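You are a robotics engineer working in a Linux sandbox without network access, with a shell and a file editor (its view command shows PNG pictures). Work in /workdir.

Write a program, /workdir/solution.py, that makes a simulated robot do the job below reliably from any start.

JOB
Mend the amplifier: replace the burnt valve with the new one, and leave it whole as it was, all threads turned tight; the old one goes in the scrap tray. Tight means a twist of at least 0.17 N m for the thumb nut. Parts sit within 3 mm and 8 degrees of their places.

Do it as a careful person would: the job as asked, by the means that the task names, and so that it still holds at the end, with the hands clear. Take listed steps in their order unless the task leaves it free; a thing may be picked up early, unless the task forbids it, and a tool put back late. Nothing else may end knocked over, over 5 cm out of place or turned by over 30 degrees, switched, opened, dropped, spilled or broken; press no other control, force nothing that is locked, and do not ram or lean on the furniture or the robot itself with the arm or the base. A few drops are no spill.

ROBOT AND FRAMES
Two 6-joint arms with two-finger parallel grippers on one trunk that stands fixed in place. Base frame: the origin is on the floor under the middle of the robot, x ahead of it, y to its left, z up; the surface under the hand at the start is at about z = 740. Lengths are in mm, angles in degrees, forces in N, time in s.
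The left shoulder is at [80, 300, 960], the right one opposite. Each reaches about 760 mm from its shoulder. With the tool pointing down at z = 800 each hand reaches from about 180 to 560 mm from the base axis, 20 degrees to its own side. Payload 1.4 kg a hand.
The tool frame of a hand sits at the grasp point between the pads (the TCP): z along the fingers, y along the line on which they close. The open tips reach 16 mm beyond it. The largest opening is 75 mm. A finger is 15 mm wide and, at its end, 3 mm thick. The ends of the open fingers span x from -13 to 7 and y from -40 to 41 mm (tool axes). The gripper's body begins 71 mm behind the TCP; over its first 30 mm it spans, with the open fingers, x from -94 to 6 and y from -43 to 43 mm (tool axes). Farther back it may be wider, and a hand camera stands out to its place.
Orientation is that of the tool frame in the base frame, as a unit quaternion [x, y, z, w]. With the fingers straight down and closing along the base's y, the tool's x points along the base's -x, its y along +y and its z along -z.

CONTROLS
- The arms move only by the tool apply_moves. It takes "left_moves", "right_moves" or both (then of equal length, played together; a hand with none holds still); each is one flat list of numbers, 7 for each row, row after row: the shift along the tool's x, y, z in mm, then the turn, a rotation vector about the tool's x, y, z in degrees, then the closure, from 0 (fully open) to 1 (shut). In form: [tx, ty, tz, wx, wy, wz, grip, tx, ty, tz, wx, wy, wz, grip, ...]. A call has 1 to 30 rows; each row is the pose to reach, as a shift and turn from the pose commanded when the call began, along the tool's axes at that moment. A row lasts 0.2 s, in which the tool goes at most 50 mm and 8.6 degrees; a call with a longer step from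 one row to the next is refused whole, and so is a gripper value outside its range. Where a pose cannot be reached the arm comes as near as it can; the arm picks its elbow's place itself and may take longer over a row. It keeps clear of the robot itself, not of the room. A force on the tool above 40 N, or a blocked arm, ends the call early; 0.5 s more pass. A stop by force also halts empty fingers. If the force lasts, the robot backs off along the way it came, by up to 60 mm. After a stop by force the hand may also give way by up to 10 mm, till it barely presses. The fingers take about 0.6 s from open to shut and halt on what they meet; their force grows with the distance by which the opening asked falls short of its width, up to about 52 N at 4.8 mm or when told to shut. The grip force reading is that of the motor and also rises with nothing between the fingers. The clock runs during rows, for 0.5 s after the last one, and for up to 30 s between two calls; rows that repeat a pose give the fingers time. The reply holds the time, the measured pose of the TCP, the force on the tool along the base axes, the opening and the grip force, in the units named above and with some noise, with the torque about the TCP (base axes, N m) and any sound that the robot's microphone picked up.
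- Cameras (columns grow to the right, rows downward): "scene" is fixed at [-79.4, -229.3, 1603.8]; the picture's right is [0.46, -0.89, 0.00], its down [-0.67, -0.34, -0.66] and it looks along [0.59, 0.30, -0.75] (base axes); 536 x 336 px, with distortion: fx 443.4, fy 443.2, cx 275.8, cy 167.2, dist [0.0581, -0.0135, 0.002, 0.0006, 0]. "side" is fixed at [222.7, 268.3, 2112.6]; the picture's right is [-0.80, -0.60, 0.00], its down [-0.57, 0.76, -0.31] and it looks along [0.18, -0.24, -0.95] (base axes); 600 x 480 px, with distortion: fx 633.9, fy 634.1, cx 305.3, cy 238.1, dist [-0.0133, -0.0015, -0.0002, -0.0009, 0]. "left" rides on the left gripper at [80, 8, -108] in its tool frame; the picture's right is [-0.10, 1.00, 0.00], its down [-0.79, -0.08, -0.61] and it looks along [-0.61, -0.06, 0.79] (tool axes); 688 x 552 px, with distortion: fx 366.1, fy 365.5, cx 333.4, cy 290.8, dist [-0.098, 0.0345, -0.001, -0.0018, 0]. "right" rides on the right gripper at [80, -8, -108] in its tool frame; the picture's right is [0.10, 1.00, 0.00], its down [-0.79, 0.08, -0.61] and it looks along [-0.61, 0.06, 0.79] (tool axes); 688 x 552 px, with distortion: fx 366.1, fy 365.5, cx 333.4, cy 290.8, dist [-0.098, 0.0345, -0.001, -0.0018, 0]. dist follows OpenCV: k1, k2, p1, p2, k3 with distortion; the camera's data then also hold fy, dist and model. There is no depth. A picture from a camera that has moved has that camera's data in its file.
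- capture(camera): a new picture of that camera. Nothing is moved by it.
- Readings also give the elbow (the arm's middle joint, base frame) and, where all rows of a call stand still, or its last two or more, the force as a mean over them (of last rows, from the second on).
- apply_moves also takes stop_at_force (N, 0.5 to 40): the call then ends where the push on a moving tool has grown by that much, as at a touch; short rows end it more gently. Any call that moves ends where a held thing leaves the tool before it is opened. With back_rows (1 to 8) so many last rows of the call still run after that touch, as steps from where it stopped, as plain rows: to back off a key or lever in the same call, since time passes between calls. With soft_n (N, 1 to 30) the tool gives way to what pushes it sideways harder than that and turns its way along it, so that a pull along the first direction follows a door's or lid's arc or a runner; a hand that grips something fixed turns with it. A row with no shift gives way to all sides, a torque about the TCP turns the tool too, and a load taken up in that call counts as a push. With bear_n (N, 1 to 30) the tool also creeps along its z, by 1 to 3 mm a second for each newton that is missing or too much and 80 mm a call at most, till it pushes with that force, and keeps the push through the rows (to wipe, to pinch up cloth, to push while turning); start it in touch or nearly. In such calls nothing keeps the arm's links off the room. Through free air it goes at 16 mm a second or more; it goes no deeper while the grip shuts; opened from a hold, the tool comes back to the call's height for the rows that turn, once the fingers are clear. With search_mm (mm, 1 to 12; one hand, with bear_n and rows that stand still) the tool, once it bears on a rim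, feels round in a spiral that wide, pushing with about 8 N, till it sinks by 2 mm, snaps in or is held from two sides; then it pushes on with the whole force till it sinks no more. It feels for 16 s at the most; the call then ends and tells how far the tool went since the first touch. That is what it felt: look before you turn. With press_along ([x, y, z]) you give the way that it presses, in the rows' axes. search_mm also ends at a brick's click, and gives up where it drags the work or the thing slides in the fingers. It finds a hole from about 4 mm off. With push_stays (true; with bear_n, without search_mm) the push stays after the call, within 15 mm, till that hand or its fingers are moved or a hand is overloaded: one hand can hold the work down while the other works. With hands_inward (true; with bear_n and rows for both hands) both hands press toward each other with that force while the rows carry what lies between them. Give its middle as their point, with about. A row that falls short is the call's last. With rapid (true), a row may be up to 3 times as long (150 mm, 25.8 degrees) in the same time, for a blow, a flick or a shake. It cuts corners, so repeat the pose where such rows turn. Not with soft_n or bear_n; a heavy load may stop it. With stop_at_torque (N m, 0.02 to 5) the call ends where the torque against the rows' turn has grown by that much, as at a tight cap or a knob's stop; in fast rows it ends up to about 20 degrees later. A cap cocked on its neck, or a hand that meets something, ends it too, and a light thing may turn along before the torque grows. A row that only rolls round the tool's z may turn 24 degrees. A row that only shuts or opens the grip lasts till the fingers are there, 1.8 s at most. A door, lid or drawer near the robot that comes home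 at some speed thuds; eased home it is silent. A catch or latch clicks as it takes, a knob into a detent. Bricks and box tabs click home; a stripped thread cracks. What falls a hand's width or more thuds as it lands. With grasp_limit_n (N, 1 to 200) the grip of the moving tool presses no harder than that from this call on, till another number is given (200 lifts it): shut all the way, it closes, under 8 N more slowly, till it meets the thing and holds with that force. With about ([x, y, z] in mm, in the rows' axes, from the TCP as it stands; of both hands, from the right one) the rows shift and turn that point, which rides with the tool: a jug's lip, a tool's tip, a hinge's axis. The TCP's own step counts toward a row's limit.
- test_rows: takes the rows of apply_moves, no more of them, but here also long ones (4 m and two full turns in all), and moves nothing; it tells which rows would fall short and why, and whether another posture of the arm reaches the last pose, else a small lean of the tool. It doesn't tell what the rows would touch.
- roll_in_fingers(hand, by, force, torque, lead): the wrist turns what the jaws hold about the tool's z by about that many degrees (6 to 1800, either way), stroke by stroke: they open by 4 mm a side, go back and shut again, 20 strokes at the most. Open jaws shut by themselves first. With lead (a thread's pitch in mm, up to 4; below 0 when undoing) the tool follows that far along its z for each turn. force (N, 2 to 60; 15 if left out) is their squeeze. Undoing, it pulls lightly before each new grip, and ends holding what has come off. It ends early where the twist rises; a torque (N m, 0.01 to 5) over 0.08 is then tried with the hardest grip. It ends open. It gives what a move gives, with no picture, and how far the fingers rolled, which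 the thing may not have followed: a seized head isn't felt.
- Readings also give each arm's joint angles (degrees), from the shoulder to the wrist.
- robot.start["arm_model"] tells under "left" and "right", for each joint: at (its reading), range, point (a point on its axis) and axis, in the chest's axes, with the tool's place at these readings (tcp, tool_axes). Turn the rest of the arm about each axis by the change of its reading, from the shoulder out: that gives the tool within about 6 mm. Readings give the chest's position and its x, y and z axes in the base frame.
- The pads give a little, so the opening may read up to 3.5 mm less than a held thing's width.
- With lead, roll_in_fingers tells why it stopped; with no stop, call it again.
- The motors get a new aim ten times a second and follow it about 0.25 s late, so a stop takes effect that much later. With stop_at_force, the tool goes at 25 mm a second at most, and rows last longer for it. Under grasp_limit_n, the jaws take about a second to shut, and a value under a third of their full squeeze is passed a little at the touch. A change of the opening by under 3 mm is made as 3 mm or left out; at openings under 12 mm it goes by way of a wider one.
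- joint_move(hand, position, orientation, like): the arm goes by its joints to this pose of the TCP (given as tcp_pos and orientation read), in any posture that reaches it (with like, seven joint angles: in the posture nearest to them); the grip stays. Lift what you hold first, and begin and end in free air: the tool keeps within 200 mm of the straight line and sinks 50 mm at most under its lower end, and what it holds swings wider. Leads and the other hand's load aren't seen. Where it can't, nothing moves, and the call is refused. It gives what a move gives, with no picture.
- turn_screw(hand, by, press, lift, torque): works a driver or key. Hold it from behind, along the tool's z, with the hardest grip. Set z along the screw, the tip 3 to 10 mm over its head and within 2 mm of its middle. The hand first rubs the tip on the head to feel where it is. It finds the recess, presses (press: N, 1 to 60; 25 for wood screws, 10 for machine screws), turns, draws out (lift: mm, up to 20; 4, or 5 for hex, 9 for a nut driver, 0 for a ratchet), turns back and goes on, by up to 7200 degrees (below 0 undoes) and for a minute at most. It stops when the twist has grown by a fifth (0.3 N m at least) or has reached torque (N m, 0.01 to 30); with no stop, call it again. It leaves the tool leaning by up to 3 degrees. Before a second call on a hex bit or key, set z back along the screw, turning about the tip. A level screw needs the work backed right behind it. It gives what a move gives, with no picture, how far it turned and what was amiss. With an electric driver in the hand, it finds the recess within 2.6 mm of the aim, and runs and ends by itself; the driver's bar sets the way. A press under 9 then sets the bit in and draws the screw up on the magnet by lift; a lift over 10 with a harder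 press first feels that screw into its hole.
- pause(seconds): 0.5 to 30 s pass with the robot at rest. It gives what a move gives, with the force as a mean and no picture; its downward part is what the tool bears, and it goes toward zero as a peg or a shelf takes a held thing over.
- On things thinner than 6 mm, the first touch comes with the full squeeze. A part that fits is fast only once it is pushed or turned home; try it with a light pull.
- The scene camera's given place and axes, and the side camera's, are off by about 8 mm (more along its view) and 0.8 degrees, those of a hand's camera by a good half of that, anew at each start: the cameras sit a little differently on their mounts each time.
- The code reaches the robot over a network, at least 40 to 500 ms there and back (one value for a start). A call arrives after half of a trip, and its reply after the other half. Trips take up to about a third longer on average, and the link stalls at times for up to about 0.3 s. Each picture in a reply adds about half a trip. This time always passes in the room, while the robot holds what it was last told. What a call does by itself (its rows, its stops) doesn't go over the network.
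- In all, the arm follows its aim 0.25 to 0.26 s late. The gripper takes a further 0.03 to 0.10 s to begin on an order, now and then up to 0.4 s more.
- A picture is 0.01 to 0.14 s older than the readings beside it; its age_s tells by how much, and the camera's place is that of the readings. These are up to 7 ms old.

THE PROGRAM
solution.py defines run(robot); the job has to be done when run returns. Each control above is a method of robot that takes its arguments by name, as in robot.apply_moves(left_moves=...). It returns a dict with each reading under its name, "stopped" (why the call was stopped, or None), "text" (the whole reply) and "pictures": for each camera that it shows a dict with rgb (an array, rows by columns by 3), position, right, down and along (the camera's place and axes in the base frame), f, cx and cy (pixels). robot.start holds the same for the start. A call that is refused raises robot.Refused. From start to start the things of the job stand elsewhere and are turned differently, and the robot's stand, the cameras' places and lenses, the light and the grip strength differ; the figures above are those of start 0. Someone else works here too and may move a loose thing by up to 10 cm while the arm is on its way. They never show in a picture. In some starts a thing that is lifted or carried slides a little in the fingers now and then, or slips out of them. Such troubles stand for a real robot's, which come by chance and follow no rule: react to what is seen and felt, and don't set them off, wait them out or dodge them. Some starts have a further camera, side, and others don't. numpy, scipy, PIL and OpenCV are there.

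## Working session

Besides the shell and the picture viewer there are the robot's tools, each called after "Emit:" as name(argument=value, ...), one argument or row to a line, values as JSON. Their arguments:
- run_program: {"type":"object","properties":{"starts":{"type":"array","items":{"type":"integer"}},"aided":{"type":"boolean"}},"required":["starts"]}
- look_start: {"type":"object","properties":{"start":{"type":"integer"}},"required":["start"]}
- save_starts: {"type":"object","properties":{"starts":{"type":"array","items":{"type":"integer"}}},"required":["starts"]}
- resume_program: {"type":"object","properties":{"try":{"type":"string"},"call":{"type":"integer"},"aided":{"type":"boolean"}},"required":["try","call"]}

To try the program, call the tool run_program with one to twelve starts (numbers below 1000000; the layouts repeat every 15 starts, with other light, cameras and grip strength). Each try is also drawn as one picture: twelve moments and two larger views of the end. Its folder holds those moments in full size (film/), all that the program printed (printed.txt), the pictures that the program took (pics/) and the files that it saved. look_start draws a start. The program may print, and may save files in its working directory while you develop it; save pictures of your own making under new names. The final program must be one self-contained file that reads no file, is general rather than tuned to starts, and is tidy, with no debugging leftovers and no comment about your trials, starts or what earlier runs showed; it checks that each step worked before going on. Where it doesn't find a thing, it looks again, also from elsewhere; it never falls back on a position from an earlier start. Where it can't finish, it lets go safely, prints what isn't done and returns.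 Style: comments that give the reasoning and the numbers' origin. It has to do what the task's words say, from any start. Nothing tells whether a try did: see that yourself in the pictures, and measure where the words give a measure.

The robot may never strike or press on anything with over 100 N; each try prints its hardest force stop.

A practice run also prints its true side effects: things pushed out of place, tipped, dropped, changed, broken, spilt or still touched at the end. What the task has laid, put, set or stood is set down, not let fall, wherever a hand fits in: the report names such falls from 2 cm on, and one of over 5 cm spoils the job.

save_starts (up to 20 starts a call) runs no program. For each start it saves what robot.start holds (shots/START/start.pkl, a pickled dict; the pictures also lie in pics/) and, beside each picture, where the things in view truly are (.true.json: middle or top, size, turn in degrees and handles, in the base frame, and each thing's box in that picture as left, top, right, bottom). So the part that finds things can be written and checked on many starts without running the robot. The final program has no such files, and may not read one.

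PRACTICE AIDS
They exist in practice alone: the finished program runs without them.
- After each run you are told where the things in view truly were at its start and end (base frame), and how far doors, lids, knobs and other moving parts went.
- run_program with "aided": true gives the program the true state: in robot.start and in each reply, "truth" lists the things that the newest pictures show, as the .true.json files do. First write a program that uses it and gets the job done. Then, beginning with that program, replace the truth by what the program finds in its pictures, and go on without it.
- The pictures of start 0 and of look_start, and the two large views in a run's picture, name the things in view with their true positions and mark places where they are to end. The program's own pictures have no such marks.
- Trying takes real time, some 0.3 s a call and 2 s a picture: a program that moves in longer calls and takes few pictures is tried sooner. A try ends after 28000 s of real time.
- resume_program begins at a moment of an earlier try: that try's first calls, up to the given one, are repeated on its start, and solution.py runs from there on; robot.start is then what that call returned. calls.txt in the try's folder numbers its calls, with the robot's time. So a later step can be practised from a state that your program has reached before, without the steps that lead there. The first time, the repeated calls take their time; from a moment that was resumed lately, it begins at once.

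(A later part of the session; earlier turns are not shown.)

```bash
cd /workdir; cat src/30_arm.py
```

```text
# ---------------------------------------------------------------- the arm

# Spheres round the moving parts; sizes are those of the task's text and of the hand's pictures.
# The shut finger on the +y side is a wedge: at each z of the tool, its far edge (x) and half its thickness.
FINGER_ROWS = [(14.5, -6, 1.5), (8, -10.5, 2.1), (0, -16, 2.7), (-10, -23, 3.5), (-20, -30, 5), (-32, -42, 6.7),
               (-46, -64, 8.7), (-60, -97, 11)]
FINGER_SPHERES = [((x, r, z), r) for z, far, r in FINGER_ROWS for x in np.linspace(6 - r, far + r, 4)]
# The hand and the arm: (frame of the chain, centre, radius).
ARM_SPHERES = ([(6, (x, y, -80), 17) for x in (-78, -56, -32, -8) for y in (-30, 0, 30)]
               + [(6, (-44, 0, z), 32) for z in (-105, -135, -166)]
               + [(6, (85, 0, -115), 21), (6, (50, 0, -113), 12), (6, (15, 0, -110), 12)]
               + [(3, (74, 0, 55), 42), (3, (0, 0, 0), 45), (3, (30, 0, 45), 38), (2, (0, 0, 0), 55)]
               + [(2, (x, 0, 60), 38) for x in (60, 120, 185)])
# What the hand's camera sees of a finger and of the rail behind it, as corners in the tool frame.
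FINGER_CORNERS = [(6, 0, 16), (6, 2.5, 16), (-5, 0, 16), (-5, 2.5, 16), (-50, 0, -40), (-90, 0, -61),
                  (-90, 24, -61), (4, 24, -61), (4, 0, -61), (4, 18, -38), (4, 0, -75), (4, 24, -75)]
FINGER_TIP = np.array([6.0, 1.8, 16.0])
FULL_OPENING = 75.0
NO_EFFORT = np.zeros(3), np.zeros(3)


def box_distance(points, pose, box):
    """Signed distance of points from a box."""
    p, spans = apply(inv(pose), points), np.reshape(box, (3, 2))
    d = np.maximum(spans[:, 0] - p, p - spans[:, 1])
    return norm(np.maximum(d, 0), axis=-1) + np.minimum(d.max(-1), 0)


def distance(points, obstacles):
    """Distance of points from the nearest of the obstacles (pose, box); what is beyond 120 mm doesn't matter."""
    least = np.full(points.shape[:-1], 120.0)
    for pose, box in obstacles:
        spans = np.reshape(box, (3, 2))
        offset = points - apply(pose, spans.mean(1))
        near = np.einsum("...i,...i->...", offset, offset) < (np.maximum(least, 0) + norm(np.diff(spans)) / 2) ** 2
        least[near] = np.minimum(least[near], box_distance(points[near], pose, box))
    return least


class Arm:
    """One arm.  Its readings are off by offsets of the joints, of its foot and of the hand, which
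    are learnt from pictures; all poses that go in and out of this class are true ones."""

    # Deviations of these offsets (six joints; shift and turn of the foot; of the hand) before any
    # picture: the task names 2 to 6 degrees for the hand, nearly all from the wrist.  The foot's yaw
    # and level place can't be told from the work's place, so they stay zero.
    UNKNOWN = np.array([0.01, 1, 1, 3, 3, 3, 0.01, 0.01, 6, 0.3, 0.8, 0.01, 8, 8, 8, 0.5, 0.5, 0.5])
    # Play of the gears: a joint trails its motor by this much.
    BACKLASH = np.array([0.17, 0.06, 0.03, 0.06, 0.05, 0.06])
    # N m for a radian between aim and joint; they agree with the sag under the cage's weight.
    STIFFNESS = np.array([80, 80, 80, 10, 10, 10.0])
    # Stick and slip make a joint's smallest moves this uncertain.
    JERK = np.array([0.1, 0.2, 0.25, 0.1, 0.08, 0.06])

    def __init__(self, robot, hand):
        self.robot, self.hand = robot, hand
        self.errors = np.zeros(18)
        self.trail = np.zeros(6)
        self.heard = ""    # the sounds since this was last emptied
        self.read(robot.start)
        self.aim = self.sent = self.q.copy()         # sent: the aim with the effort
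        self.sure = False                            # whether that is just what the robot has
        self.effort = NO_EFFORT                      # force that the tool is to exert, and where in it
        self.closure = 0.0
        self.load = []    # spheres (centre, radius) of what is held, in the tool frame
        self.given_mount = inv(self.reading) @ View(robot.start["pictures"][hand]).pose
        self.mount = self.given_mount.copy()    # the camera as seen from the real fingers
        # Friction stops each joint this far short of its aim, going down and going up.
        self.dead = np.array([[0.5, 1.2, 0.85, 0.9, 0.75, 0.75]] * 2)

    # -- readings and the error model

    def read(self, reply):
        side, key = SIDE[self.hand], self.hand + "_"
        j = reply[key + "joint angles"]
        joints = np.array([-side * j[0], j[1], j[3] - 90, j[4], side * (j[5] - 90), -side * j[6]])
        self.reading = frame(reply[key + "tcp_pos"], Rotation.from_quat(reply[key + "orientation"]).as_matrix())
        # The joints are rounded to 0.1 degree, which is up to a millimetre at the tool; its place is
        # read to 0.1 mm.  Least squares gets the best of both.
        model = forward(self.hand, joints)
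        weight = 0.03 / np.array([0.1, 0.1, 0.1, 0.05, 0.05, 0.05])
        A = tool_slopes(self.hand, joints) * weight[:, None]
        q = joints + np.linalg.solve(A.T @ A + np.eye(6), A.T @ (weight * motion_of(self.reading @ inv(model), model[:3, 3])))
        if hasattr(self, "q"):
            self.trail = np.clip(self.trail - (q - self.q), -self.BACKLASH, self.BACKLASH)
        self.q, self.reply = q, reply
        self.opening = reply[key + "opening"]
        self.twist = reply[key + "wrist_torque"][2]    # about the vertical, N m
        self.heard += str(reply.get("heard") or "")

    @staticmethod
    def sag(q):
        """What the arm's weight adds to the joints, as measured against pictures: the shoulder and the
        wrist bend with their load, and the wrist's play falls to the loaded side."""
        r = np.radians(q)
        dip, sag = r[..., 1:4].sum(-1), np.zeros_like(r)
        pitch, yaw = np.cos(dip), -np.sin(r[..., 4]) * np.sin(dip)
        sag[..., 1] = 0.25 * np.sin(r[..., 1])
        sag[..., 3] = 0.36 * pitch + 0.08 * np.tanh(25 * pitch)
        sag[..., 4] = 0.1 * yaw + 0.1 * np.tanh(8 * yaw)
        return sag

    def foot(self, errors):
        return motion(errors[6:12], shoulder(self.hand))

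    def camera_pose(self, q, errors):
        return (self.foot(errors) @ forward(self.hand, q + errors[:6] + self.sag(q))
                @ motion(errors[12:]) @ self.given_mount)

    def hand_offset(self):
        return motion(self.errors[12:]) @ self.given_mount @ inv(self.mount)

    def pose_at(self, q):
        return self.camera_pose(q, self.errors) @ inv(self.mount)

    @property
    def joints(self):
        return self.q + self.trail

    @property
    def pose(self):
        return self.pose_at(self.joints)

    def joints_for(self, poses):
        q = inverse(self.hand, inv(self.foot(self.errors)) @ np.asarray(poses) @ inv(self.hand_offset())) - self.errors[:6]
        return q - self.sag(q)

    def look(self):
        """A picture from the hand, placed by the error model, with the hand itself masked."""
        reply = self.robot.capture(camera=self.hand)
        self.heard += str(reply.get("heard") or "")
        view = View(reply["pictures"][self.hand])
        view.pose = self.camera_pose(self.joints, self.errors)
        pose = self.pose
        for side in (1, -1):
            corners = (np.array(FINGER_CORNERS) + (0, self.opening / 2 + self.closure * 1.5, 0)) * (1, side, 1)
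            cv2.fillConvexPoly(view.hidden, cv2.convexHull(np.int32(view.project(apply(pose, corners)))), 1)
        rail = view.project(apply(pose, [(-70, -45, -64), (-70, 45, -64), (0, -45, -62), (0, 45, -62)]))
        view.hidden[int(rail[2:, 1].min()) - 8:] = 1
        margin = 7 if (self.mount != self.given_mount).any() else 45
        view.hidden = cv2.dilate(view.hidden, np.ones((margin, margin), np.uint8))
        return view

    # -- clearance

    def spheres(self, q, opening=None, load=None):
        """Centres (poses x spheres x 3) and radii of the fingers, the arm and the load."""
        half = (self.opening if opening is None else opening) / 2
        parts = [(6, (x, side * (y + half), z), r) for (x, y, z), r in FINGER_SPHERES for side in (1, -1)]
        parts += ARM_SPHERES + [(6, c, r) for c, r in (self.load if load is None else load)]
        frames = self.foot(self.errors) @ chain(self.hand, np.atleast_2d(q) + self.errors[:6])
        frames[:, 6] = frames[:, 6] @ self.hand_offset()
        index, centres, radii = (np.array(part) for part in zip(*parts))
        spread = np.zeros((len(index), 7, 4))
        spread[np.arange(len(index)), index] = np.c_[centres, np.ones(len(index))]
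        return spread.reshape(-1, 28) @ frames[:, :, :3].swapaxes(2, 3).reshape(-1, 28, 3), radii

    def gaps(self, q, obstacles, opening=None, load=None):
        """Gap of each sphere to the obstacles (pose, box) and the table, for each set of joint angles."""
        q = np.atleast_2d(q)
        reached = slack(q) > 1
        centres, radii = self.spheres(q[reached], opening, load)
        gaps = np.full((len(q), len(radii)), -99.0)
        gaps[reached] = np.minimum(distance(centres, obstacles), centres[..., 2] - TABLE) - radii
        return gaps

    def clearance(self, q, obstacles, opening=None):
        return self.gaps(q, obstacles, opening).min(1)

    def merit(self, poses, obstacles, opening):
        """How good poses are to work in: 1 with room to spare; 0 or less with the finger tips 1.5 mm
        from an obstacle, the rest of the fingers 3 mm, the arm 7 mm, or a joint 3 degrees from its limit."""
        q = self.joints_for(poses).reshape(-1, 6)
        gaps = np.split(self.gaps(q, obstacles, opening, []), [len(FINGER_SPHERES), 2 * len(FINGER_SPHERES)], 1)
        spare = [(gaps[0].min(1) - 1.5) / 2.5, (gaps[1].min(1) - 3) / 4, (gaps[2].min(1) - 7) / 7, (slack(q) - 3) / 5]
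        return (1 - np.exp(-np.maximum(spare, -3)).sum(0) - 0.3 * strain(q)).reshape(np.shape(poses)[:-2])

    def route(self, goal, obstacles, gap):
        """Joint waypoints to the goal: straight if that is clear, else by the shortest of many detours."""
        start = np.clip(self.q, LOW + 1.5, HIGH - 1.5)
        ends = self.clearance(np.array([start, goal]), obstacles)

        def clear(a, b, first, last):
            # Near its ends a way need not be clearer than these ends are.
            count = int(np.abs(b - a).max() / 2.5) + 2
            s = np.linspace(0, 1, count)
            need = np.minimum.reduce([gap + 0 * s, first - 2 + 1.2 * s * count, last - 2 + 1.2 * (1 - s) * count])
            return (self.clearance(a + s[:, None] * (b - a), obstacles) >= need).all()

        if clear(start, goal, *ends):
            return [goal]
        rng = np.random.default_rng(0)
        weight = np.array([1.5, 1.5, 1.2, 0.7, 0.6, 0.4])
        vias = (start + rng.random((1500, 1)) * (goal - start)
                + rng.normal(size=(1500, 6)) / weight * rng.uniform(4, 30, (1500, 1)))
        vias = vias[self.clearance(vias, obstacles) > gap + 5]
        # A load is kept low, so that it can't fall far.
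        heights = bool(self.load) * np.maximum(forward(self.hand, vias)[:, 2, 3], 950)
        vias = vias[np.argsort(norm((vias - start) * weight, axis=1) + norm((vias - goal) * weight, axis=1) + heights / 2)]
        # Out of a narrow place, the way is straight up.
        above = self.joints_for([raised(self.pose_at(q), dz) for dz in (60, 120, 180) for q in (start, goal)])
        outward, inward = [], []
        for via in np.vstack([vias[:20], above[slack(above) > 1], vias[20:150], vias[150::4]]):
            out, back = clear(start, via, ends[0], 99), clear(via, goal, 99, ends[1])
            if out and back:
                return [via, goal]
            outward += [via] * int(out)
            inward += [via] * int(back)
        for a in outward[:25]:
            for b in inward[:25]:
                if clear(a, b, 99, 99):
                    return [a, b, goal]
        if gap > 10:
            return self.route(goal, obstacles, 0.6 * gap)
        raise Trouble("no clear way for the arm")

    # -- moving

    def with_effort(self, aim):
        """The joints are springs: set off from the aim by this much, they exert the effort."""
        force, point = self.effort
        torques = np.degrees(tool_slopes(self.hand, aim, point)[:3]).T @ force / 1000
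        return np.clip(aim + np.degrees(torques / self.STIFFNESS), LOW + 0.6, HIGH - 0.6)

    def send(self, aims, **options):
        """Play joint aims, one a row.  Steps that are too long for a row are split."""
        if not self.sure:
            self.renew_aim()
        path = [self.sent]
        for aim in map(self.with_effort, aims):
            for count in itertools.count(1):
                part = np.linspace(path[-1], aim, count + 1)
                steps = inv(forward(self.hand, part[:-1])) @ forward(self.hand, part[1:])
                # A load is carried at half speed.  As the elbow nears straight (-76 degrees), its brisk
                # moves read as ever larger forces, so they are kept small.
                if (norm(steps[:, :3, 3], axis=1).max() < (20 if self.load else 40)
                        and norm(rotvec(steps), axis=1).max() < 8.3
                        and abs(part[1, 2] - part[0, 2]) < (max(part[:, 2].min() + 76, 17) / 27) ** 2):
                    break
            path += list(part[1:])
        for first in range(1, len(path), 30):
            part = np.array(path[first:first + 30])
            steps = inv(forward(self.hand, self.sent)) @ forward(self.hand, part)
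            rows = np.c_[steps[:, :3, 3], rotvec(steps), np.full(len(steps), self.closure)]
            try:
                self.read(self.robot.apply_moves(**{self.hand + "_moves": rows.ravel().tolist()}, **options))
            except self.robot.Refused as refusal:
                raise Trouble("a move was refused: %s" % refusal)
            self.sent = part[-1]
            if self.reply["stopped"] or "out of reach" in self.reply["text"]:
                self.aim, self.sent, self.sure = self.q, self.q, False
                raise Trouble("the arm stopped: %s" % (self.reply["stopped"] or "out of reach"))
            if self.load and self.opening < 4:
                raise Trouble("the fingers are empty")
        self.aim = aims[-1]

    def renew_aim(self):
        """Rows count from the last aim, which is only roughly known at the start and after a stop, so
        set it anew.  That is refused while the hand touches something; till then the rough one will do."""
        q, here = self.q, forward(self.hand, self.q)
        with suppress(self.robot.Refused):
            self.read(self.robot.joint_move(hand=self.hand, position=here[:3, 3].tolist(),
                                            orientation=Rotation.from_matrix(here[:3, :3]).as_quat().tolist(),
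                                            like=self.reply[self.hand + "_joint angles"]))
            self.sent, self.sure = q, not self.reply["stopped"]

    @property
    def middle(self):
        """The aim, counted from the joints, that just bears the arm's weight."""
        return (self.dead[1] - self.dead[0]) / 2

    def lead(self, way):
        """How far the aim has to run ahead of joints that move the given way (-1 to 1 each)."""
        return way * np.where(way > 0, self.dead[1], self.dead[0])

    def run_joints(self, path, learn=True, **options):
        """Follow joint angles, with the aim ahead by the friction."""
        path = np.asarray(path)
        if not (slack(path) > -1).all():
            raise Trouble("a pose is out of reach")
        steps = np.diff(np.vstack([self.joints, path]), axis=0)
        way, trail, aims = np.zeros(6), self.trail, []
        for q, step in zip(path, steps):
            way = np.clip(way + step / 0.12, -1, 1)
            trail = np.clip(trail - step, -self.BACKLASH, self.BACKLASH)
            aims.append(q - trail + self.lead(way))
        before = self.q
        self.send(aims + aims[-1:] * 2, **options)
        if learn:
            for j in np.flatnonzero((np.abs(way) == 1) & (way * (self.q - before) > 0.5)):
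                short = np.clip(way[j] * (self.aim[j] - self.q[j]), 0, 2.2)
                self.dead[int(way[j] > 0), j] += 0.25 * (short - self.dead[int(way[j] > 0), j])

    def travel(self, goal, obstacles, gap=15):
        """Go to a pose through free air."""
        goal = self.joints_for(goal)
        if slack(goal) < 0:
            raise Trouble("a pose is out of reach")
        for q in self.route(goal, obstacles, gap):
            # The last bit is taken slowly, so that the joints don't coast past it.
            near = q - (q - self.joints) * min(0.5, 1.5 / max(np.abs(q - self.joints).max(), 1e-6))
            self.run_joints([near, q])

    def follow(self, poses, **options):
        self.run_joints(self.joints_for(poses), **options)

    def line(self, goal, step=8.0, **options):
        """Go straight to a pose, step mm a row."""
        far = max(norm(goal[:3, 3] - self.pose[:3, 3]) / step, norm(rotvec(goal @ inv(self.pose))) / (0.6 * step))
        self.follow(blend(self.pose, goal, int(far) + 1), **options)

    def approach(self, goal, point=(0, 0, 0), **tolerances):
        """Go straight to a pose near other things.  On a long way the joints may run some
        millimetres past their aim, so the last 6 mm are a move of their own."""
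        way = goal[:3, 3] - self.pose[:3, 3]
        if norm(way) > 9:
            self.line(frame(-6 * unit(way)) @ goal)
        self.line(goal, step=2)
        return self.settle(goal, point, **tolerances)

    def settle(self, goal, point=(0, 0, 0), level=0.4, height=1.6, turn=1.0, tries=8):
        """Nudge the tool onto a pose, till the given point of it is within the tolerances."""
        weight = 1 / np.array([level, level, height, turn, turn, turn])
        boost = np.zeros((2, 6))
        for attempt in range(tries + 1):
            miss = weight * motion_of(goal @ inv(self.pose), apply(self.pose, point))
            if attempt == tries or max(norm(miss[:2]), abs(miss[2]), norm(miss[3:])) < 1:
                break
            # Each joint that moves adds its own jerk, so take the set that is likely to end nearest.
            J = tool_slopes(self.hand, self.q, point) * weight[:, None]
            plans = []
            for bits in range(1, 64):
                A = J * (bits >> np.arange(6) & 1)
                step = np.linalg.solve(A.T @ A + np.diag(0.1 * (A * A).sum(0) + 1e-6), A.T @ miss)
                plans.append((norm(miss - A @ step) ** 2 + norm(A * self.JERK) ** 2, step))
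            step = min(plans, key=lambda plan: plan[0])[1]
            way, before = np.sign(step.round(4)), self.q
            step = step + np.abs(way) * (self.trail + way * self.BACKLASH)
            # A steady aim makes a joint stick and then jump.  A push of two rows moves it by about
            # 0.6 of what the push has beyond the friction, and can be as small as needed.
            side = (way > 0).astype(int), np.arange(6)
            push = np.where(way, step / 0.6 + self.lead(way) + way * boost[side], self.middle)
            self.send([before + push] * 2 + [before + step + self.middle] * 2)
            boost[side] += 0.8 * np.clip(way * (before + step - self.q), -0.3, 0.3)
        LOG("  settle", attempt, miss / weight)
        return attempt < tries

    def relax(self):
        """Take the aim back to where the joints are, so that they push on nothing."""
        self.send([self.q + self.middle])

    def open_to(self, opening):
        self.closure = float(np.clip(1 - opening / FULL_OPENING, 0, 1))
        self.send([self.aim])

    def grip(self, force):
        """Shut with a limited force; returns the opening."""
        self.closure = 1.0
        self.send([self.q + self.middle] * 2, grasp_limit_n=force)
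        return self.opening
```

```bash
cd /workdir; cat src/40_parts.py; sed -n 1,330p src/50_job.py
```

```text
# ---------------------------------------------------------------- the parts
# The amplifier's frame: origin on the floor under the middle socket, x to the right as one faces the
# knobs, y to the back.  All sizes were measured in hand-camera pictures.

DECK = 796.0
CHASSIS = [("red", (-130, 130, -38, 102, 748, 794)), ("cream", (-122.5, 122.5, -38.5, -38, 751.5, 791)),
           ("dark", (-111, -33.3, 58, 86, DECK, 857.5)), ("dark", (40.3, 104, 58, 86, DECK, 845.5)),
           ("steel", (4, 72, 14.8, DECK, 846)),
           (None, (-102, -42, 46, 98, DECK, 850)), (None, (48, 96, 46, 98, DECK, 840)),
           (None, (0, 20, -53, -38, 765, 785)), (None, (48, 68, -53, -38, 765, 785))]
# Under the cage: two posts that end in studs, three sockets with a dot in front, two sound valves.
STUD_X = 101.0
STUD_TOP = 905.0
STUD_LEAD, THREAD = 8.5, 6.5    # a nut slides this far down a stud, and is then screwed down this far
SOCKET = 799.0
INSIDE = ([("steel", (x, 0, r, z0, z1)) for x in (-STUD_X, STUD_X) for r, z0, z1 in ((4.5, DECK, 888), (3, 888, STUD_TOP))]
          + [("white", (x, 0, 18, DECK, SOCKET)) for x in (-60, 0, 60)]
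          + [("white", (x, -22, 1.8, DECK, DECK + 0.1)) for x in (-60, 0, 60)]
          + [(None, (-60, 0, 15.5, SOCKET, 857)), (None, (60, 0, 17, SOCKET, 867))])

# The cage's frame is the amplifier's when it is in place.
CAGE_TOP = 890.0
HANDLE = np.array([0, 0, 918.0])
CAGE = [("dark", (-113, 113, -31, 31, DECK, CAGE_TOP)), (None, (-45, 45, -5.5, 5.5, CAGE_TOP, 924))]
SLOTS = [("slot", (s * x - 1.8, s * x + 1.8, -19, 19, CAGE_TOP, CAGE_TOP + 0.1))
         for s in (-1, 1) for x in (4, 12, 20, 28, 52, 60, 68, 76, 84)]

# A nut's frame is at the foot of its hub.
NUT = [("brass", (0, 0, 11.85, 5.5, 13.7)), ("brass", (0, 0, 6.5, 0, 5.5)),
       ("bore", (0, 0, 3.25, 13.7, 13.8)), ("bore", (0, 0, 3.25, -0.1, 0))]
NUT_HEAD = np.array([0, 0, 10.5])
NUT_RESTS = (0, 45, 90, 180)     # its tilts at rest: on the hub, on hub and rim, on the rim, on the head

CLOSED = CHASSIS + CAGE + [("brass", (x, 0, 11.85, CAGE_TOP + 5.5, CAGE_TOP + 13.7)) for x in (-STUD_X, STUD_X)]

# A valve's frame is at the bottom of its base, z toward the dome, the white line on the -y side.
SPIGOT, PINS = 14.0, 11.0
VALVE_MIDDLE = np.array([0, 0, 32.0])
VALVE_FOOT = [("black", (0, 0, 15.5, 0, 17)), ("black", (0, 0, 3.9, -SPIGOT, 0))]
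NEW_VALVE = VALVE_FOOT + [("glass", (0, 0, 14.2, 17, 68)), (None, (0, 0, 12, 68, 77))]
BURNT_VALVE = VALVE_FOOT + [("bore", (0, 0, 14.2, 17, 64)), ("milk", (0, 0, 14.2, 64, 67)),
                            ("milk", (0, 0, 13, 67, 70.5)), ("milk", (0, 0, 10.5, 70.5, 74)), ("milk", (0, 0, 6, 74, 77))]

# The block with a hole in which a valve can stand, and the scrap tray.
STAND_TOP = 760.0
STAND = [("ply", (-28, 28, -28, 28, TABLE, STAND_TOP)), ("hole", (0, 0, 10.5, STAND_TOP, STAND_TOP + 0.1))]
TRAY_SIZE = np.array([85.0, 130.0])
TRAY_FLOOR, TRAY_RIM = 744.0, 766.0
TRAY = ([(None, (x, x + 3, -65, 65, TABLE, TRAY_RIM)) for x in (-42.5, 39.5)]
        + [(None, (-42.5, 42.5, y, y + 3, TABLE, TRAY_RIM)) for y in (-65, 62)]
        + [(None, (-42.5, 42.5, -65, 65, TABLE + 1, TRAY_FLOOR))])

# Of each thing: its solids; the point about which it is fitted; the spacing of its edge points; the
# least share of them that a true match finds; and, if it is carried, the spheres that stand for it,
# its greatest height, its weight, its least and greatest width in the fingers, the opening with which they come to it and the axis of the
# round part that they grip.
VALVE = dict(middle=VALVE_MIDDLE, step=1.5, least=0.13, tallest=95, weight=0.4, widths=(25, 32), opening=36, axle=(VALVE_MIDDLE, UP),
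             spheres=[((0, 0, -5), 10)] + [((0, 0, z), 15.5) for z in (9, 27, 45, 63)])
MODELS = {
    "chassis": dict(solids=CHASSIS + INSIDE, middle=(0, 0, 830), step=2.5, least=0.15),
    "cage": dict(solids=CAGE + SLOTS, middle=(0, 0, 880), step=3.0, least=0.25, tallest=128, weight=2.85, widths=(6, 13), opening=32,
                 axle=(HANDLE, (1, 0, 0)),
                 spheres=[((x, y, z), 14) for x in np.linspace(-103, 103, 8) for y in (-20, 20) for z in (808, 843, 880)]),
    "nut": dict(solids=NUT, middle=NUT_HEAD, step=1.5, least=0.19, tallest=25, weight=0.3, widths=(20, 26), opening=36,
                axle=(NUT_HEAD, UP), spheres=[((0, 0, 9), 12)]),
    "new valve": dict(solids=NEW_VALVE, **VALVE),
    "burnt valve": dict(solids=BURNT_VALVE, **VALVE),
    "stand": dict(solids=STAND, middle=(0, 0, STAND_TOP), step=2.0, least=0.15),
    "tray": dict(solids=TRAY, middle=(0, 0, TRAY_RIM), step=3.0),
}


class Thing(Body):
    """A body that the arm has to keep clear of."""

    def __init__(self, name, pose=None):
        self.name = name
        self.__dict__.update(MODELS[name])
        super().__init__(self.solids, pose, self.step)
        self.edge_points = np.vstack([np.empty((0, 3))] + [points for _, points, _ in self.fixed_edges])

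    def boxes(self):
        sizes = [s if len(s) == 6 else (s[0] - s[2], s[0] + s[2], s[1] - s[2], s[1] + s[2], s[3], s[4])
                 for _, s in self.solids]
        return [(self.pose, s) for s in sizes if s[5] - s[4] > 3]

    def load(self, grasp):
        """Its spheres in the tool frame; grasp is its pose there."""
        return [(apply(grasp, centre), radius) for centre, radius in self.spheres]

    def balls(self):
        """The centres and the radii of its spheres."""
        return [np.array(part) for part in zip(*self.spheres)]

    def fills(self, opening):
        return self.widths[0] < opening < self.widths[1]

    def rest_height(self, R):
        """Of its middle over what it lies on, in one or many attitudes."""
        return (R[..., 2, :] @ (self.middle - self.edge_points).T).max(-1)

    def inner_points(self):
        centres, radii = self.balls()
        return np.vstack([centres + 0.4 * radii[:, None] * way for way in np.r_[np.eye(3), -np.eye(3)]])

    def is_level(self, pose):
        """Is it tilted so as it rests on something flat?"""
        return abs(between(pose[:3, 2], UP) - 90 * ("valve" in self.name)) < 5

    def attitudes(self):
        """How it may lie after a fall.  The cage can only roll about its length."""
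        if self.name == "cage":
            yaw = bearing(self.pose[:2, 0])
            return ([rot(z=yaw + turn) for turn in range(-90, 90, 5)]
                    + [rot(z=yaw + turn) @ rot(x=roll) for turn in range(-30, 31, 10) for roll in range(15, 360, 15)])
        return [rot(z=yaw) @ rot(y=tilt) for tilt in range(0, 181, 15) for yaw in np.linspace(
            0, 360, 1 + int(24 * np.sin(np.radians(tilt))) * (1 + (tilt == 90)), endpoint=False)]

    def room(self, poses, obstacles):
        """Its gap to the obstacles in each of the poses."""
        centres, radii = self.balls()
        points = centres @ poses[..., :3, :3].swapaxes(-1, -2) + poses[..., None, :3, 3]
        return (distance(points, obstacles) - radii).min(-1)


def lying(x, y, yaw):
    """A valve on the table, its dome toward yaw.  The base is wider than the glass, so the dome is lower."""
    return frame((x, y, TABLE + 15.3), rot(z=yaw) @ rot(y=91.4)) @ frame(-VALVE_MIDDLE)


def not_wood(light, red, yellow):
    return red + yellow < -0.5


# Places on the table (in the amplifier's frame) to look at, the likeliest first; and the table's
# extent, up to the leaflet that stands behind the amplifier.
TABLE_SPOTS = [(-200, -80), (-230, 80), (-40, -130), (-300, -150), (-130, -220), (110, -170), (-330, 30), (-190, 160),
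               (200, -40), (0, 150)]
TABLE_TOP = (-396, 420, -303, 200)

# How a thing is sought on the table: its pose at a place, its footprint and height, the turns that
# differ, and its colour (by brightness, red over green, green over blue, each less that of the wood).
SOUGHT = {
    "new valve": (lying, (-32, 36, -14, 14), 15, range(0, 360, 6), not_wood),
    "burnt valve": (lying, (-32, 36, -14, 14), 15, range(0, 360, 6), lambda light, red, yellow: (red + yellow < -0.4) | (light < -0.4)),
    "cage": (lambda *place: placed(*place, TABLE - DECK), (-113, 113, -31, 31), 70, range(0, 180, 4), not_wood),
    "stand": (placed, (-28, 28, -28, 28), 15, range(0, 90, 8), lambda light, red, yellow: (red < -0.1) & (yellow - red > 0.08) & (light > 0)),
}

# ---------------------------------------------------------------- finding things

def search(view, spots, model, footprint, share, turns, cell, spread, others=()):
    """The best fit (x, y, yaw, quality) of model(x, y, yaw) on the table, or None.  It is tried in all
    turns wherever spots of its colour cover the given share of its footprint."""
    low = np.array([50.0, -850.0])
    grid = np.histogram2d(*spots[:, :2].T, bins=[np.arange(low[0], 950, cell), np.arange(low[1], 850, cell)])[0]
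    grid = (grid > 0).astype(np.float32)
    half = int(1.3 * np.abs(footprint).max() / cell) + 1
    tried = []
    for yaw in turns:
        corners = apply(placed(0, 0, yaw), [(footprint[i], footprint[j], 0) for i, j in ((0, 2), (1, 2), (1, 3), (0, 3))])
        kernel = np.zeros((2 * half + 1, 2 * half + 1), np.float32)
        cv2.fillConvexPoly(kernel, np.int32(corners[:, 1::-1] / cell + half + 0.5), 1)
        cover = cv2.filter2D(grid, -1, kernel / kernel.sum(), borderType=cv2.BORDER_CONSTANT)
        cells = np.argwhere(cover > share)
        # Places that lie near each other share one outline.
        for block in np.unique(cells // 28, axis=0):
            places = low + cell * (cells[(cells // 28 == block).all(1)] + 0.5)
            middle = places.mean(0)
            outline = Outline(view, model(*middle, yaw), border=100)
            if len(outline.points) > 12:
                pixels = view.project(outline.points + np.c_[places - middle, 0 * places[:, 0]][:, None])
                blur = 2 if cell * view.K[0, 0] < 4 * norm(outline.points[0] - view.eye) else 4
                score = view.edge_score(pixels, outline.gradients(), blur) / np.sqrt(len(outline.points))
                tried.append((score.max(), *places[score.argmax()], yaw))
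    fits = []
    for _, x, y, yaw in sorted(tried, reverse=True)[:8]:
        bodies = model(x, y, yaw)
        pivot = Outline(view, bodies, border=100).points.mean(0)
        found = fit(view, bodies, spread, pivot, others)
        if found:
            pose = found.motion @ placed(x, y, yaw)
            # With little of the outline in view, a good match means little.
            quality = found.support / max(found.seen.sum(), 0.6 * len(Outline(view, bodies, border=300).points), 12)
            fits.append((quality, *apply(pose, pivot[2] * UP)[:2], bearing(pose[:2, 0]), found))
    if not fits:
        return None
    quality, x, y, yaw, found = max(fits, key=lambda f: f[0])
    SHOW("search", view, found)
    return x, y, yaw, quality


def find_amplifier(view, solids):
    """Its chassis is the only large dark red thing.  The camera may be off by 8 mm and 0.8 degrees."""
    f = view.features
    red = (f[..., 1] - 0.9 * f[..., 2] > 0.35) & (view.hidden == 0)
    red = cv2.morphologyEx(red.astype(np.uint8), cv2.MORPH_OPEN, np.ones((2, 2), np.uint8))
    if not red.any():
        return None
    found = search(view, view.at_height(np.argwhere(red)[:, ::-1], DECK - 10),
                   lambda *place: [Body(solids, placed(*place), 7.0)], (-135, 135, -43, 107), 0.08,
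                   range(0, 360, 6), 7.0, [8, 8, 8, 0.8, 0.8, 3])
    return found if found and found[3] > 0.22 else None


def yellow(view):
    return (view.features[..., 2] - view.features[..., 1] > 0.5) & (view.hidden == 0)


def find_tray(view):
    """It is yellow.  Its footprint lies inside its silhouette both at the height of its rim and at that
    of its foot; if that comes out too small, a part of it is hidden."""
    mask = cv2.morphologyEx(yellow(view).astype(np.uint8), cv2.MORPH_OPEN, np.ones((3, 3), np.uint8))
    for contour in cv2.findContours(mask, cv2.RETR_EXTERNAL, cv2.CHAIN_APPROX_SIMPLE)[0]:
        if cv2.contourArea(contour) > 1500:
            rim, foot = (np.float32(view.at_height(cv2.convexHull(contour), z)[:, :2]) for z in (TRAY_RIM, TABLE + 3))
            area, footprint = cv2.intersectConvexConvex(rim, foot)
            if area > 0:
                (x, y), sides, yaw = cv2.minAreaRect(footprint)
                LOG("  tray", x, y, np.array(sides), yaw, area)
                if np.abs(np.sort(sides) - TRAY_SIZE).max() < 7 and area > 0.85 * TRAY_SIZE.prod():
                    return placed(x, y, yaw + 90 * (sides[0] > sides[1]))
    return None


def finger_tips(arm, view, pictures):
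    """The camera's place relative to the open fingers, or None.  In the mean of many pictures the
    background blurs to an even tone, and the two dark tips stand out."""
    grey = np.mean(pictures, (0, 3), dtype=np.float32)
    tips = [(FINGER_TIP + (0, FULL_OPENING / 2, 0)) * (1, side, 1) for side in (-1, 1)]
    pixels = []
    for u, v in view.project(apply(view.pose @ inv(arm.given_mount), tips)).astype(int):
        patch = cv2.resize(grey[v - 45:v + 55, u - 50:u + 50], None, fx=4, fy=4, interpolation=cv2.INTER_CUBIC)
        level = (np.percentile(patch[-40:], 10) + np.median(patch[:80])) / 2
        for _ in range(3):
            count, labels = cv2.connectedComponents((patch < level).astype(np.uint8))
            if count < 2:
                return None
            rows, columns = np.nonzero(labels == 1 + np.bincount(labels[-1], minlength=count)[1:].argmax())
            top = rows.min()
            middle = columns[rows < top + 12].mean()
            if not (24 < top < 370 and 12 < middle < 388):
                return None
            c = int(middle)
            level = (np.median(patch[top - 20:top - 8, c - 12:c + 12]) + np.median(patch[top + 14:top + 28, c - 4:c + 4])) / 2
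        pixels.append((u - 50 + (middle + 0.5) / 4 - 0.5, v - 45 + top / 4 - 0.5))
    rays = view.rays(pixels) @ view.pose[:3, :3] @ arm.given_mount[:3, :3].T
    a, b = rays * np.linalg.lstsq(np.c_[-rays[0], rays[1]], tips[1] - tips[0], rcond=None)[0][:, None]
    mount = frame((tips[0] + tips[1] - a - b) / 2, arm.given_mount[:3, :3])
    LOG("tips", np.array(pixels).ravel(), b - a, mount[:3, 3] - arm.given_mount[:3, 3], mount[:3, 3] - (motion(arm.errors[12:]) @ arm.given_mount)[:3, 3])
    if norm(b - a - tips[1] + tips[0]) < 1.6 and norm(mount[:3, 3] - arm.given_mount[:3, 3]) < 30:
        return mount
    return None


def sides_shown(pose, eyes):
    """Which degrees round a valve's base, counted from the model's line, face each eye well enough."""
    x, y, z = apply(inv(pose), np.atleast_2d(eyes)).T
    aside = np.abs(wrap(np.degrees(np.arctan2(x, -y))[:, None] - np.arange(360)))
    return (aside < 58) & (z < 2.5 * np.hypot(x, y))[:, None]


def white_line(view, pose):
    """The turn about its axis that brings the model's line onto that of a valve (or None), and
    the degrees at which it would have shown."""
    angles = np.radians(np.arange(360.0))
    normals = np.c_[np.sin(angles), -np.cos(angles), 0 * angles]
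    pixels = view.project(apply(pose, 15.8 * normals[:, None] + np.arange(4, 14.0)[:, None] * UP))
    shown = sides_shown(pose, view.eye)[0] & view.shows(pixels).all(1)
    grey = np.median(view.sample(view.smooth, pixels).mean(2), 1)
    # The line is 2 mm or 8 degrees wide with black on both sides; the sheen of lamps is much wider.
    sides = np.maximum(np.roll(grey, 10), np.roll(grey, -10))
    ridge = np.log((grey + 10) / (sides + 10)) * (np.roll(shown, 8) | np.roll(shown, -8))
    peak = int(ridge.argmax())
    LOG("  line", peak, ridge[peak], shown.sum(), shown[peak])
    if ridge[peak] < (0.35 if shown[peak] else 0.6):
        return None, shown
    around = np.arange(peak - 9, peak + 10)
    weights = np.maximum(grey[around % 360] - (grey[peak] + sides[peak]) / 2, 0)
    return float(wrap(weights @ around / weights.sum())), shown


def backed(poses, by=45.0):
    """Tool poses drawn back from a grip, half along the fingers and half up."""
    poses = np.array(poses)
    poses[..., :3, 3] += by * unit(UP - poses[..., :3, 2])
    return poses


def aslant(place, eyes):
    """For view_of: from half above."""
    return 90 - np.abs(np.degrees(np.arcsin(unit(eyes - place)[:, 2])) - 45)


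def turned(pose, step):
    """A pose in all turns about its own z."""
    return np.asarray(pose)[..., None, :, :] @ np.array([placed(0, 0, yaw) for yaw in np.arange(0, 360, step)])


class Job:
    def __init__(self, robot):
        self.robot = robot
        self.arms = {hand: Arm(robot, hand) for hand in SIDE}
        self.arm = None
        self.amp, self.room = None, None      # the amplifier's pose: now, and as it was first found
        self.things = []                      # those whose place is known
        self.chassis, self.cage, self.stand, self.tray = map(Thing, ("chassis", "cage", "stand", "tray"))
        self.old, self.new, *self.nuts = map(Thing, ("burnt valve", "new valve", "nut", "nut"))
        self.held, self.grasp = None, None    # the thing in the hand and its pose in the tool frame
        self.lost = None                      # a thing that is being sought
        self.seen_pose = None                 # its pose as the last picture showed it
        self.unseen = np.ones(360, bool)      # degrees round the new valve where its line may yet be
        self.scrapped = self.fitted = False   # how far the job has got
        self.closed, self.tight = True, list(self.nuts)
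        self.trouble = None                   # what went wrong last, till it has been dealt with
        self.rng = np.random.default_rng(0)
        # Points of the table round the amplifier (in its frame), and which of them were seen bare.
        self.ground = np.mgrid[slice(*TABLE_TOP[:2], 6), slice(*TABLE_TOP[2:], 6), TABLE:TABLE + 1].reshape(3, -1).T
        self.bare = np.zeros(len(self.ground), bool)

    # -- the room

    def obstacles(self, *but):
        """Boxes: the other arm, the robot's stand, mast and shoulder, the leaflet, the wall and the things."""
        idle = next(arm for arm in self.arms.values() if arm is not self.arm)
        centres, radii = idle.spheres(idle.q)
        low, high = (centres[0] - radii[:, None]).min(0), (centres[0] + radii[:, None]).max(0)
        boxes = [(np.eye(4), np.c_[low, high].ravel()), (np.eye(4), (-150, 140, -450, 450, 0, 900)),
                 (np.eye(4), (-120, 40, -60, 60, 0, 1800)), (frame(shoulder(self.arm.hand)), (-60, 55, -55, 55, -60, 75)),
                 (self.room, (-400, 700, 200, 600, TABLE, 1020)), (self.room, (-900, -400, -900, 600, 0, 2000))]
        if not self.things:
            boxes.append((self.amp, (-130, 130, -53, 102, TABLE, 915)))
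        elif self.lost:
            # It may be anywhere, but no higher than it was; the cage, on the valves, up to 995.
            top = np.clip(apply(self.lost.pose, HANDLE)[2] + 6, 930, 995) if self.lost is self.cage else 915
            boxes += [(self.amp, (-150, 150, -40 if self.lost in self.nuts else -100, 102, TABLE, top)),
                      (self.room, (-900, 900, -900, 900, 0, TABLE + self.lost.tallest))]
        return boxes + [box for thing in self.things if thing not in (self.held, *but) for box in thing.boxes()]

    def travel(self, goal):
        """Go through free air, above whatever small things lie about."""
        self.arm.travel(goal, self.obstacles() + [(self.room, (-900, 900, -900, 900, 0, TABLE + 20))])

    def over_table(self, points):
        x, y, _ = np.moveaxis(apply(inv(self.room), points), -1, 0)
        return (TABLE_TOP[0] < x) & (x < TABLE_TOP[1]) & (TABLE_TOP[2] < y) & (y < TABLE_TOP[3])

    def on_table(self, thing):
        """Is it known to rest level on the table?"""
        centres, radii = thing.balls()
        return thing in self.things and thing.is_level(thing.pose) and (apply(thing.pose, centres)[:, 2] - radii).min() < TABLE + 4

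    @property
    def socket(self):
        return raised(self.amp, SOCKET)

    @property
    def hole(self):
        """That of the block in which a valve can stand."""
        return raised(self.stand.pose, STAND_TOP)

    def stud(self, side):
        return self.amp @ frame((side * STUD_X, 0, CAGE_TOP))

    def outward(self, place):
        return bearing(place[:2] - shoulder(self.arm.hand)[:2])

    # -- looking

    def look(self):
        if self.held:
            self.held.pose = self.arm.pose @ self.grasp
        return self.arm.look()

    def in_sight(self, eye, points, *but):
        others = [thing for thing in self.things if thing not in but]
        return cast(others, eye, unit(points - eye))[0] > norm(points - eye, axis=1) - 3

    def view_of(self, target, thing=None, reach=(170, 260), worth=None):
        """A picture of a place, if possible from within reach, and from as nearly above as the arm
        allows or from where a function of the camera's place is greatest (it must be above 0)."""
        arm, poses = self.arm, []
        tries = self.rng.uniform((-115, -40, -35, reach[0]), (115, 45, 35, reach[1] + 120), (2500, 4))
        for yaw, pitch, lean, far in tries:
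            R = attitude(self.outward(target) + yaw, pitch, lean) @ arm.mount[:3, :3]
            poses.append(frame(target - far * unit(R @ (0, -0.42, 1)), R))    # above the finger tips
        eyes, poses = np.array(poses)[:, :3, 3], poses @ inv(arm.mount)
        q = arm.joints_for(poses)
        score = worth(eyes) if worth else np.degrees(np.arcsin(unit(eyes - target)[:, 2]))
        good = np.flatnonzero((slack(q) > 4) & (arm.clearance(q, self.obstacles()) > 20)
                              & (poses[:, 2, 3] > TABLE + 70) & (score > 0))
        if not len(good):
            raise NoView("no place to look from")
        cost = 0.1 * np.abs(q - arm.q).max(1) + 0.4 * np.maximum(tries[:, 3] - reach[1], 0) + 100 * strain(q) - score
        good = good[np.argsort(cost[good])]
        round_it = target + 25 * np.array([heading(a) for a in (0, 90, 180, 270)])
        self.travel(poses[next((i for i in good if self.in_sight(eyes[i], round_it, thing).all()), good[0])])
        return self.look()

    def view_aslant(self, thing):
        return self.view_of(apply(thing.pose, thing.middle), thing, worth=partial(aslant, thing.pose[:3, 3]))

    def match(self, view, things, spread, pivot, axes=np.eye(3)):
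        """The fit of the things to a picture, or None.  spread: how far they may be off, along and about the axes."""
        others = [thing for thing in self.things if thing not in things]
        found = fit(view, things, np.kron(np.eye(2), axes) * spread, pivot, others, aloft=self.held in things)
        LOG("  match", things[0].name, found and (round(found.quality, 2), round(found.support), motion_of(found.motion, np.array(pivot)), round(found.shift, 1)))
        SHOW("match", view, found)
        return found if found and found.quality >= things[0].least and found.support >= 10 else None

    def refit(self, view, thing, shift, turn):
        """Correct the pose of a thing that rests on something, if the picture shows it there."""
        if found := self.match(view, [thing], [shift, shift, 0.8, 0.2, 0.2, turn], apply(thing.pose, thing.middle)):
            thing.pose = found.motion @ thing.pose
        return bool(found)

    def confirm(self, thing, shift, turn):
        """The same from where the hand is, and else from elsewhere."""
        if not (self.refit(self.look(), thing, shift, turn) or self.refit(self.view_aslant(thing), thing, shift + 1, turn)):
            raise Trouble("the %s is not where it should be" % thing.name, thing)

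    def open_table(self, view, *but):
        """Which ground points a picture shows, and their colour features less those of the wood."""
        points = apply(self.room, self.ground)
        pixels = view.project(points)
        seen = view.shows(pixels) & (unit(points - view.eye) @ view.pose[:3, 2] > 0.6) & (norm(points - view.eye, axis=1) < 520)
        seen[seen] = self.in_sight(view.eye, points[seen], *but)
        if seen.sum() < 100:
            raise NoView("the table is hidden")
        colours = view.sample(view.features, pixels[seen])
        warmth = colours[:, 1] + colours[:, 2]
        return seen, colours - np.median(colours[warmth >= np.percentile(warmth, 40)], 0)

    def note_bare(self, view):
        seen, tint = self.open_table(view)
        # Shade and sheen change the wood's brightness and fade it, but keep its hue.
        self.bare[seen] = (np.abs(tint[:, 1] - tint[:, 2]) < 0.3) & (np.abs(tint[:, 1] + tint[:, 2]) < 0.62)

    def spot(self, view, thing):
        """Seek a thing all over the table in a picture; returns its pose or None."""
        if thing.name == "tray":
            return find_tray(view)
        seen, tint = self.open_table(view, thing)
        pose, footprint, height, turns, coloured = SOUGHT[thing.name]
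        spots = apply(self.room, self.ground[seen][coloured(*tint.T)])
        # What is seen in front of the table lies nearer to the camera.
        spots += (view.eye - spots) * height / (view.eye[2] - TABLE)
        found = search(view, spots, lambda *place: [Body(thing.solids, pose(*place), 4.0)], footprint, 0.2, turns, 5.0,
                       [4, 4, 1, 0.2, 0.2, 4], [other for other in self.things if other is not thing])
        LOG("  spot", thing.name, found and (apply(inv(self.amp), (*found[:2], 0))[:2], round(wrap(found[2] - bearing(self.amp[:2, 0]))), round(found[3], 2)))
        return pose(*found[:3]) if found and found[3] > max(thing.least, 0.22) else None

    def sweep_table(self):
        """Pictures of the table round the amplifier."""
        for x, y in TABLE_SPOTS:
            with suppress(NoView):
                view = self.view_of(apply(self.room, (x, y, TABLE + 15)), reach=(240, 330))
                self.note_bare(view)
                yield view

    def forget(self, thing):
        self.things = [other for other in self.things if other is not thing]
        self.lost = None if thing is self.lost else self.lost

    def lose(self, thing):
        self.forget(thing)
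        self.lost = thing
        self.unseen |= thing is self.new

    def find(self, *missing):
        """Seek things all over the table."""
        for view in self.sweep_table():
            for thing in missing:
                if thing not in self.things and (pose := self.spot(view, thing)) is not None:
                    thing.pose = pose
                    self.things.append(thing)
            if all(thing in self.things for thing in missing):
                return
```

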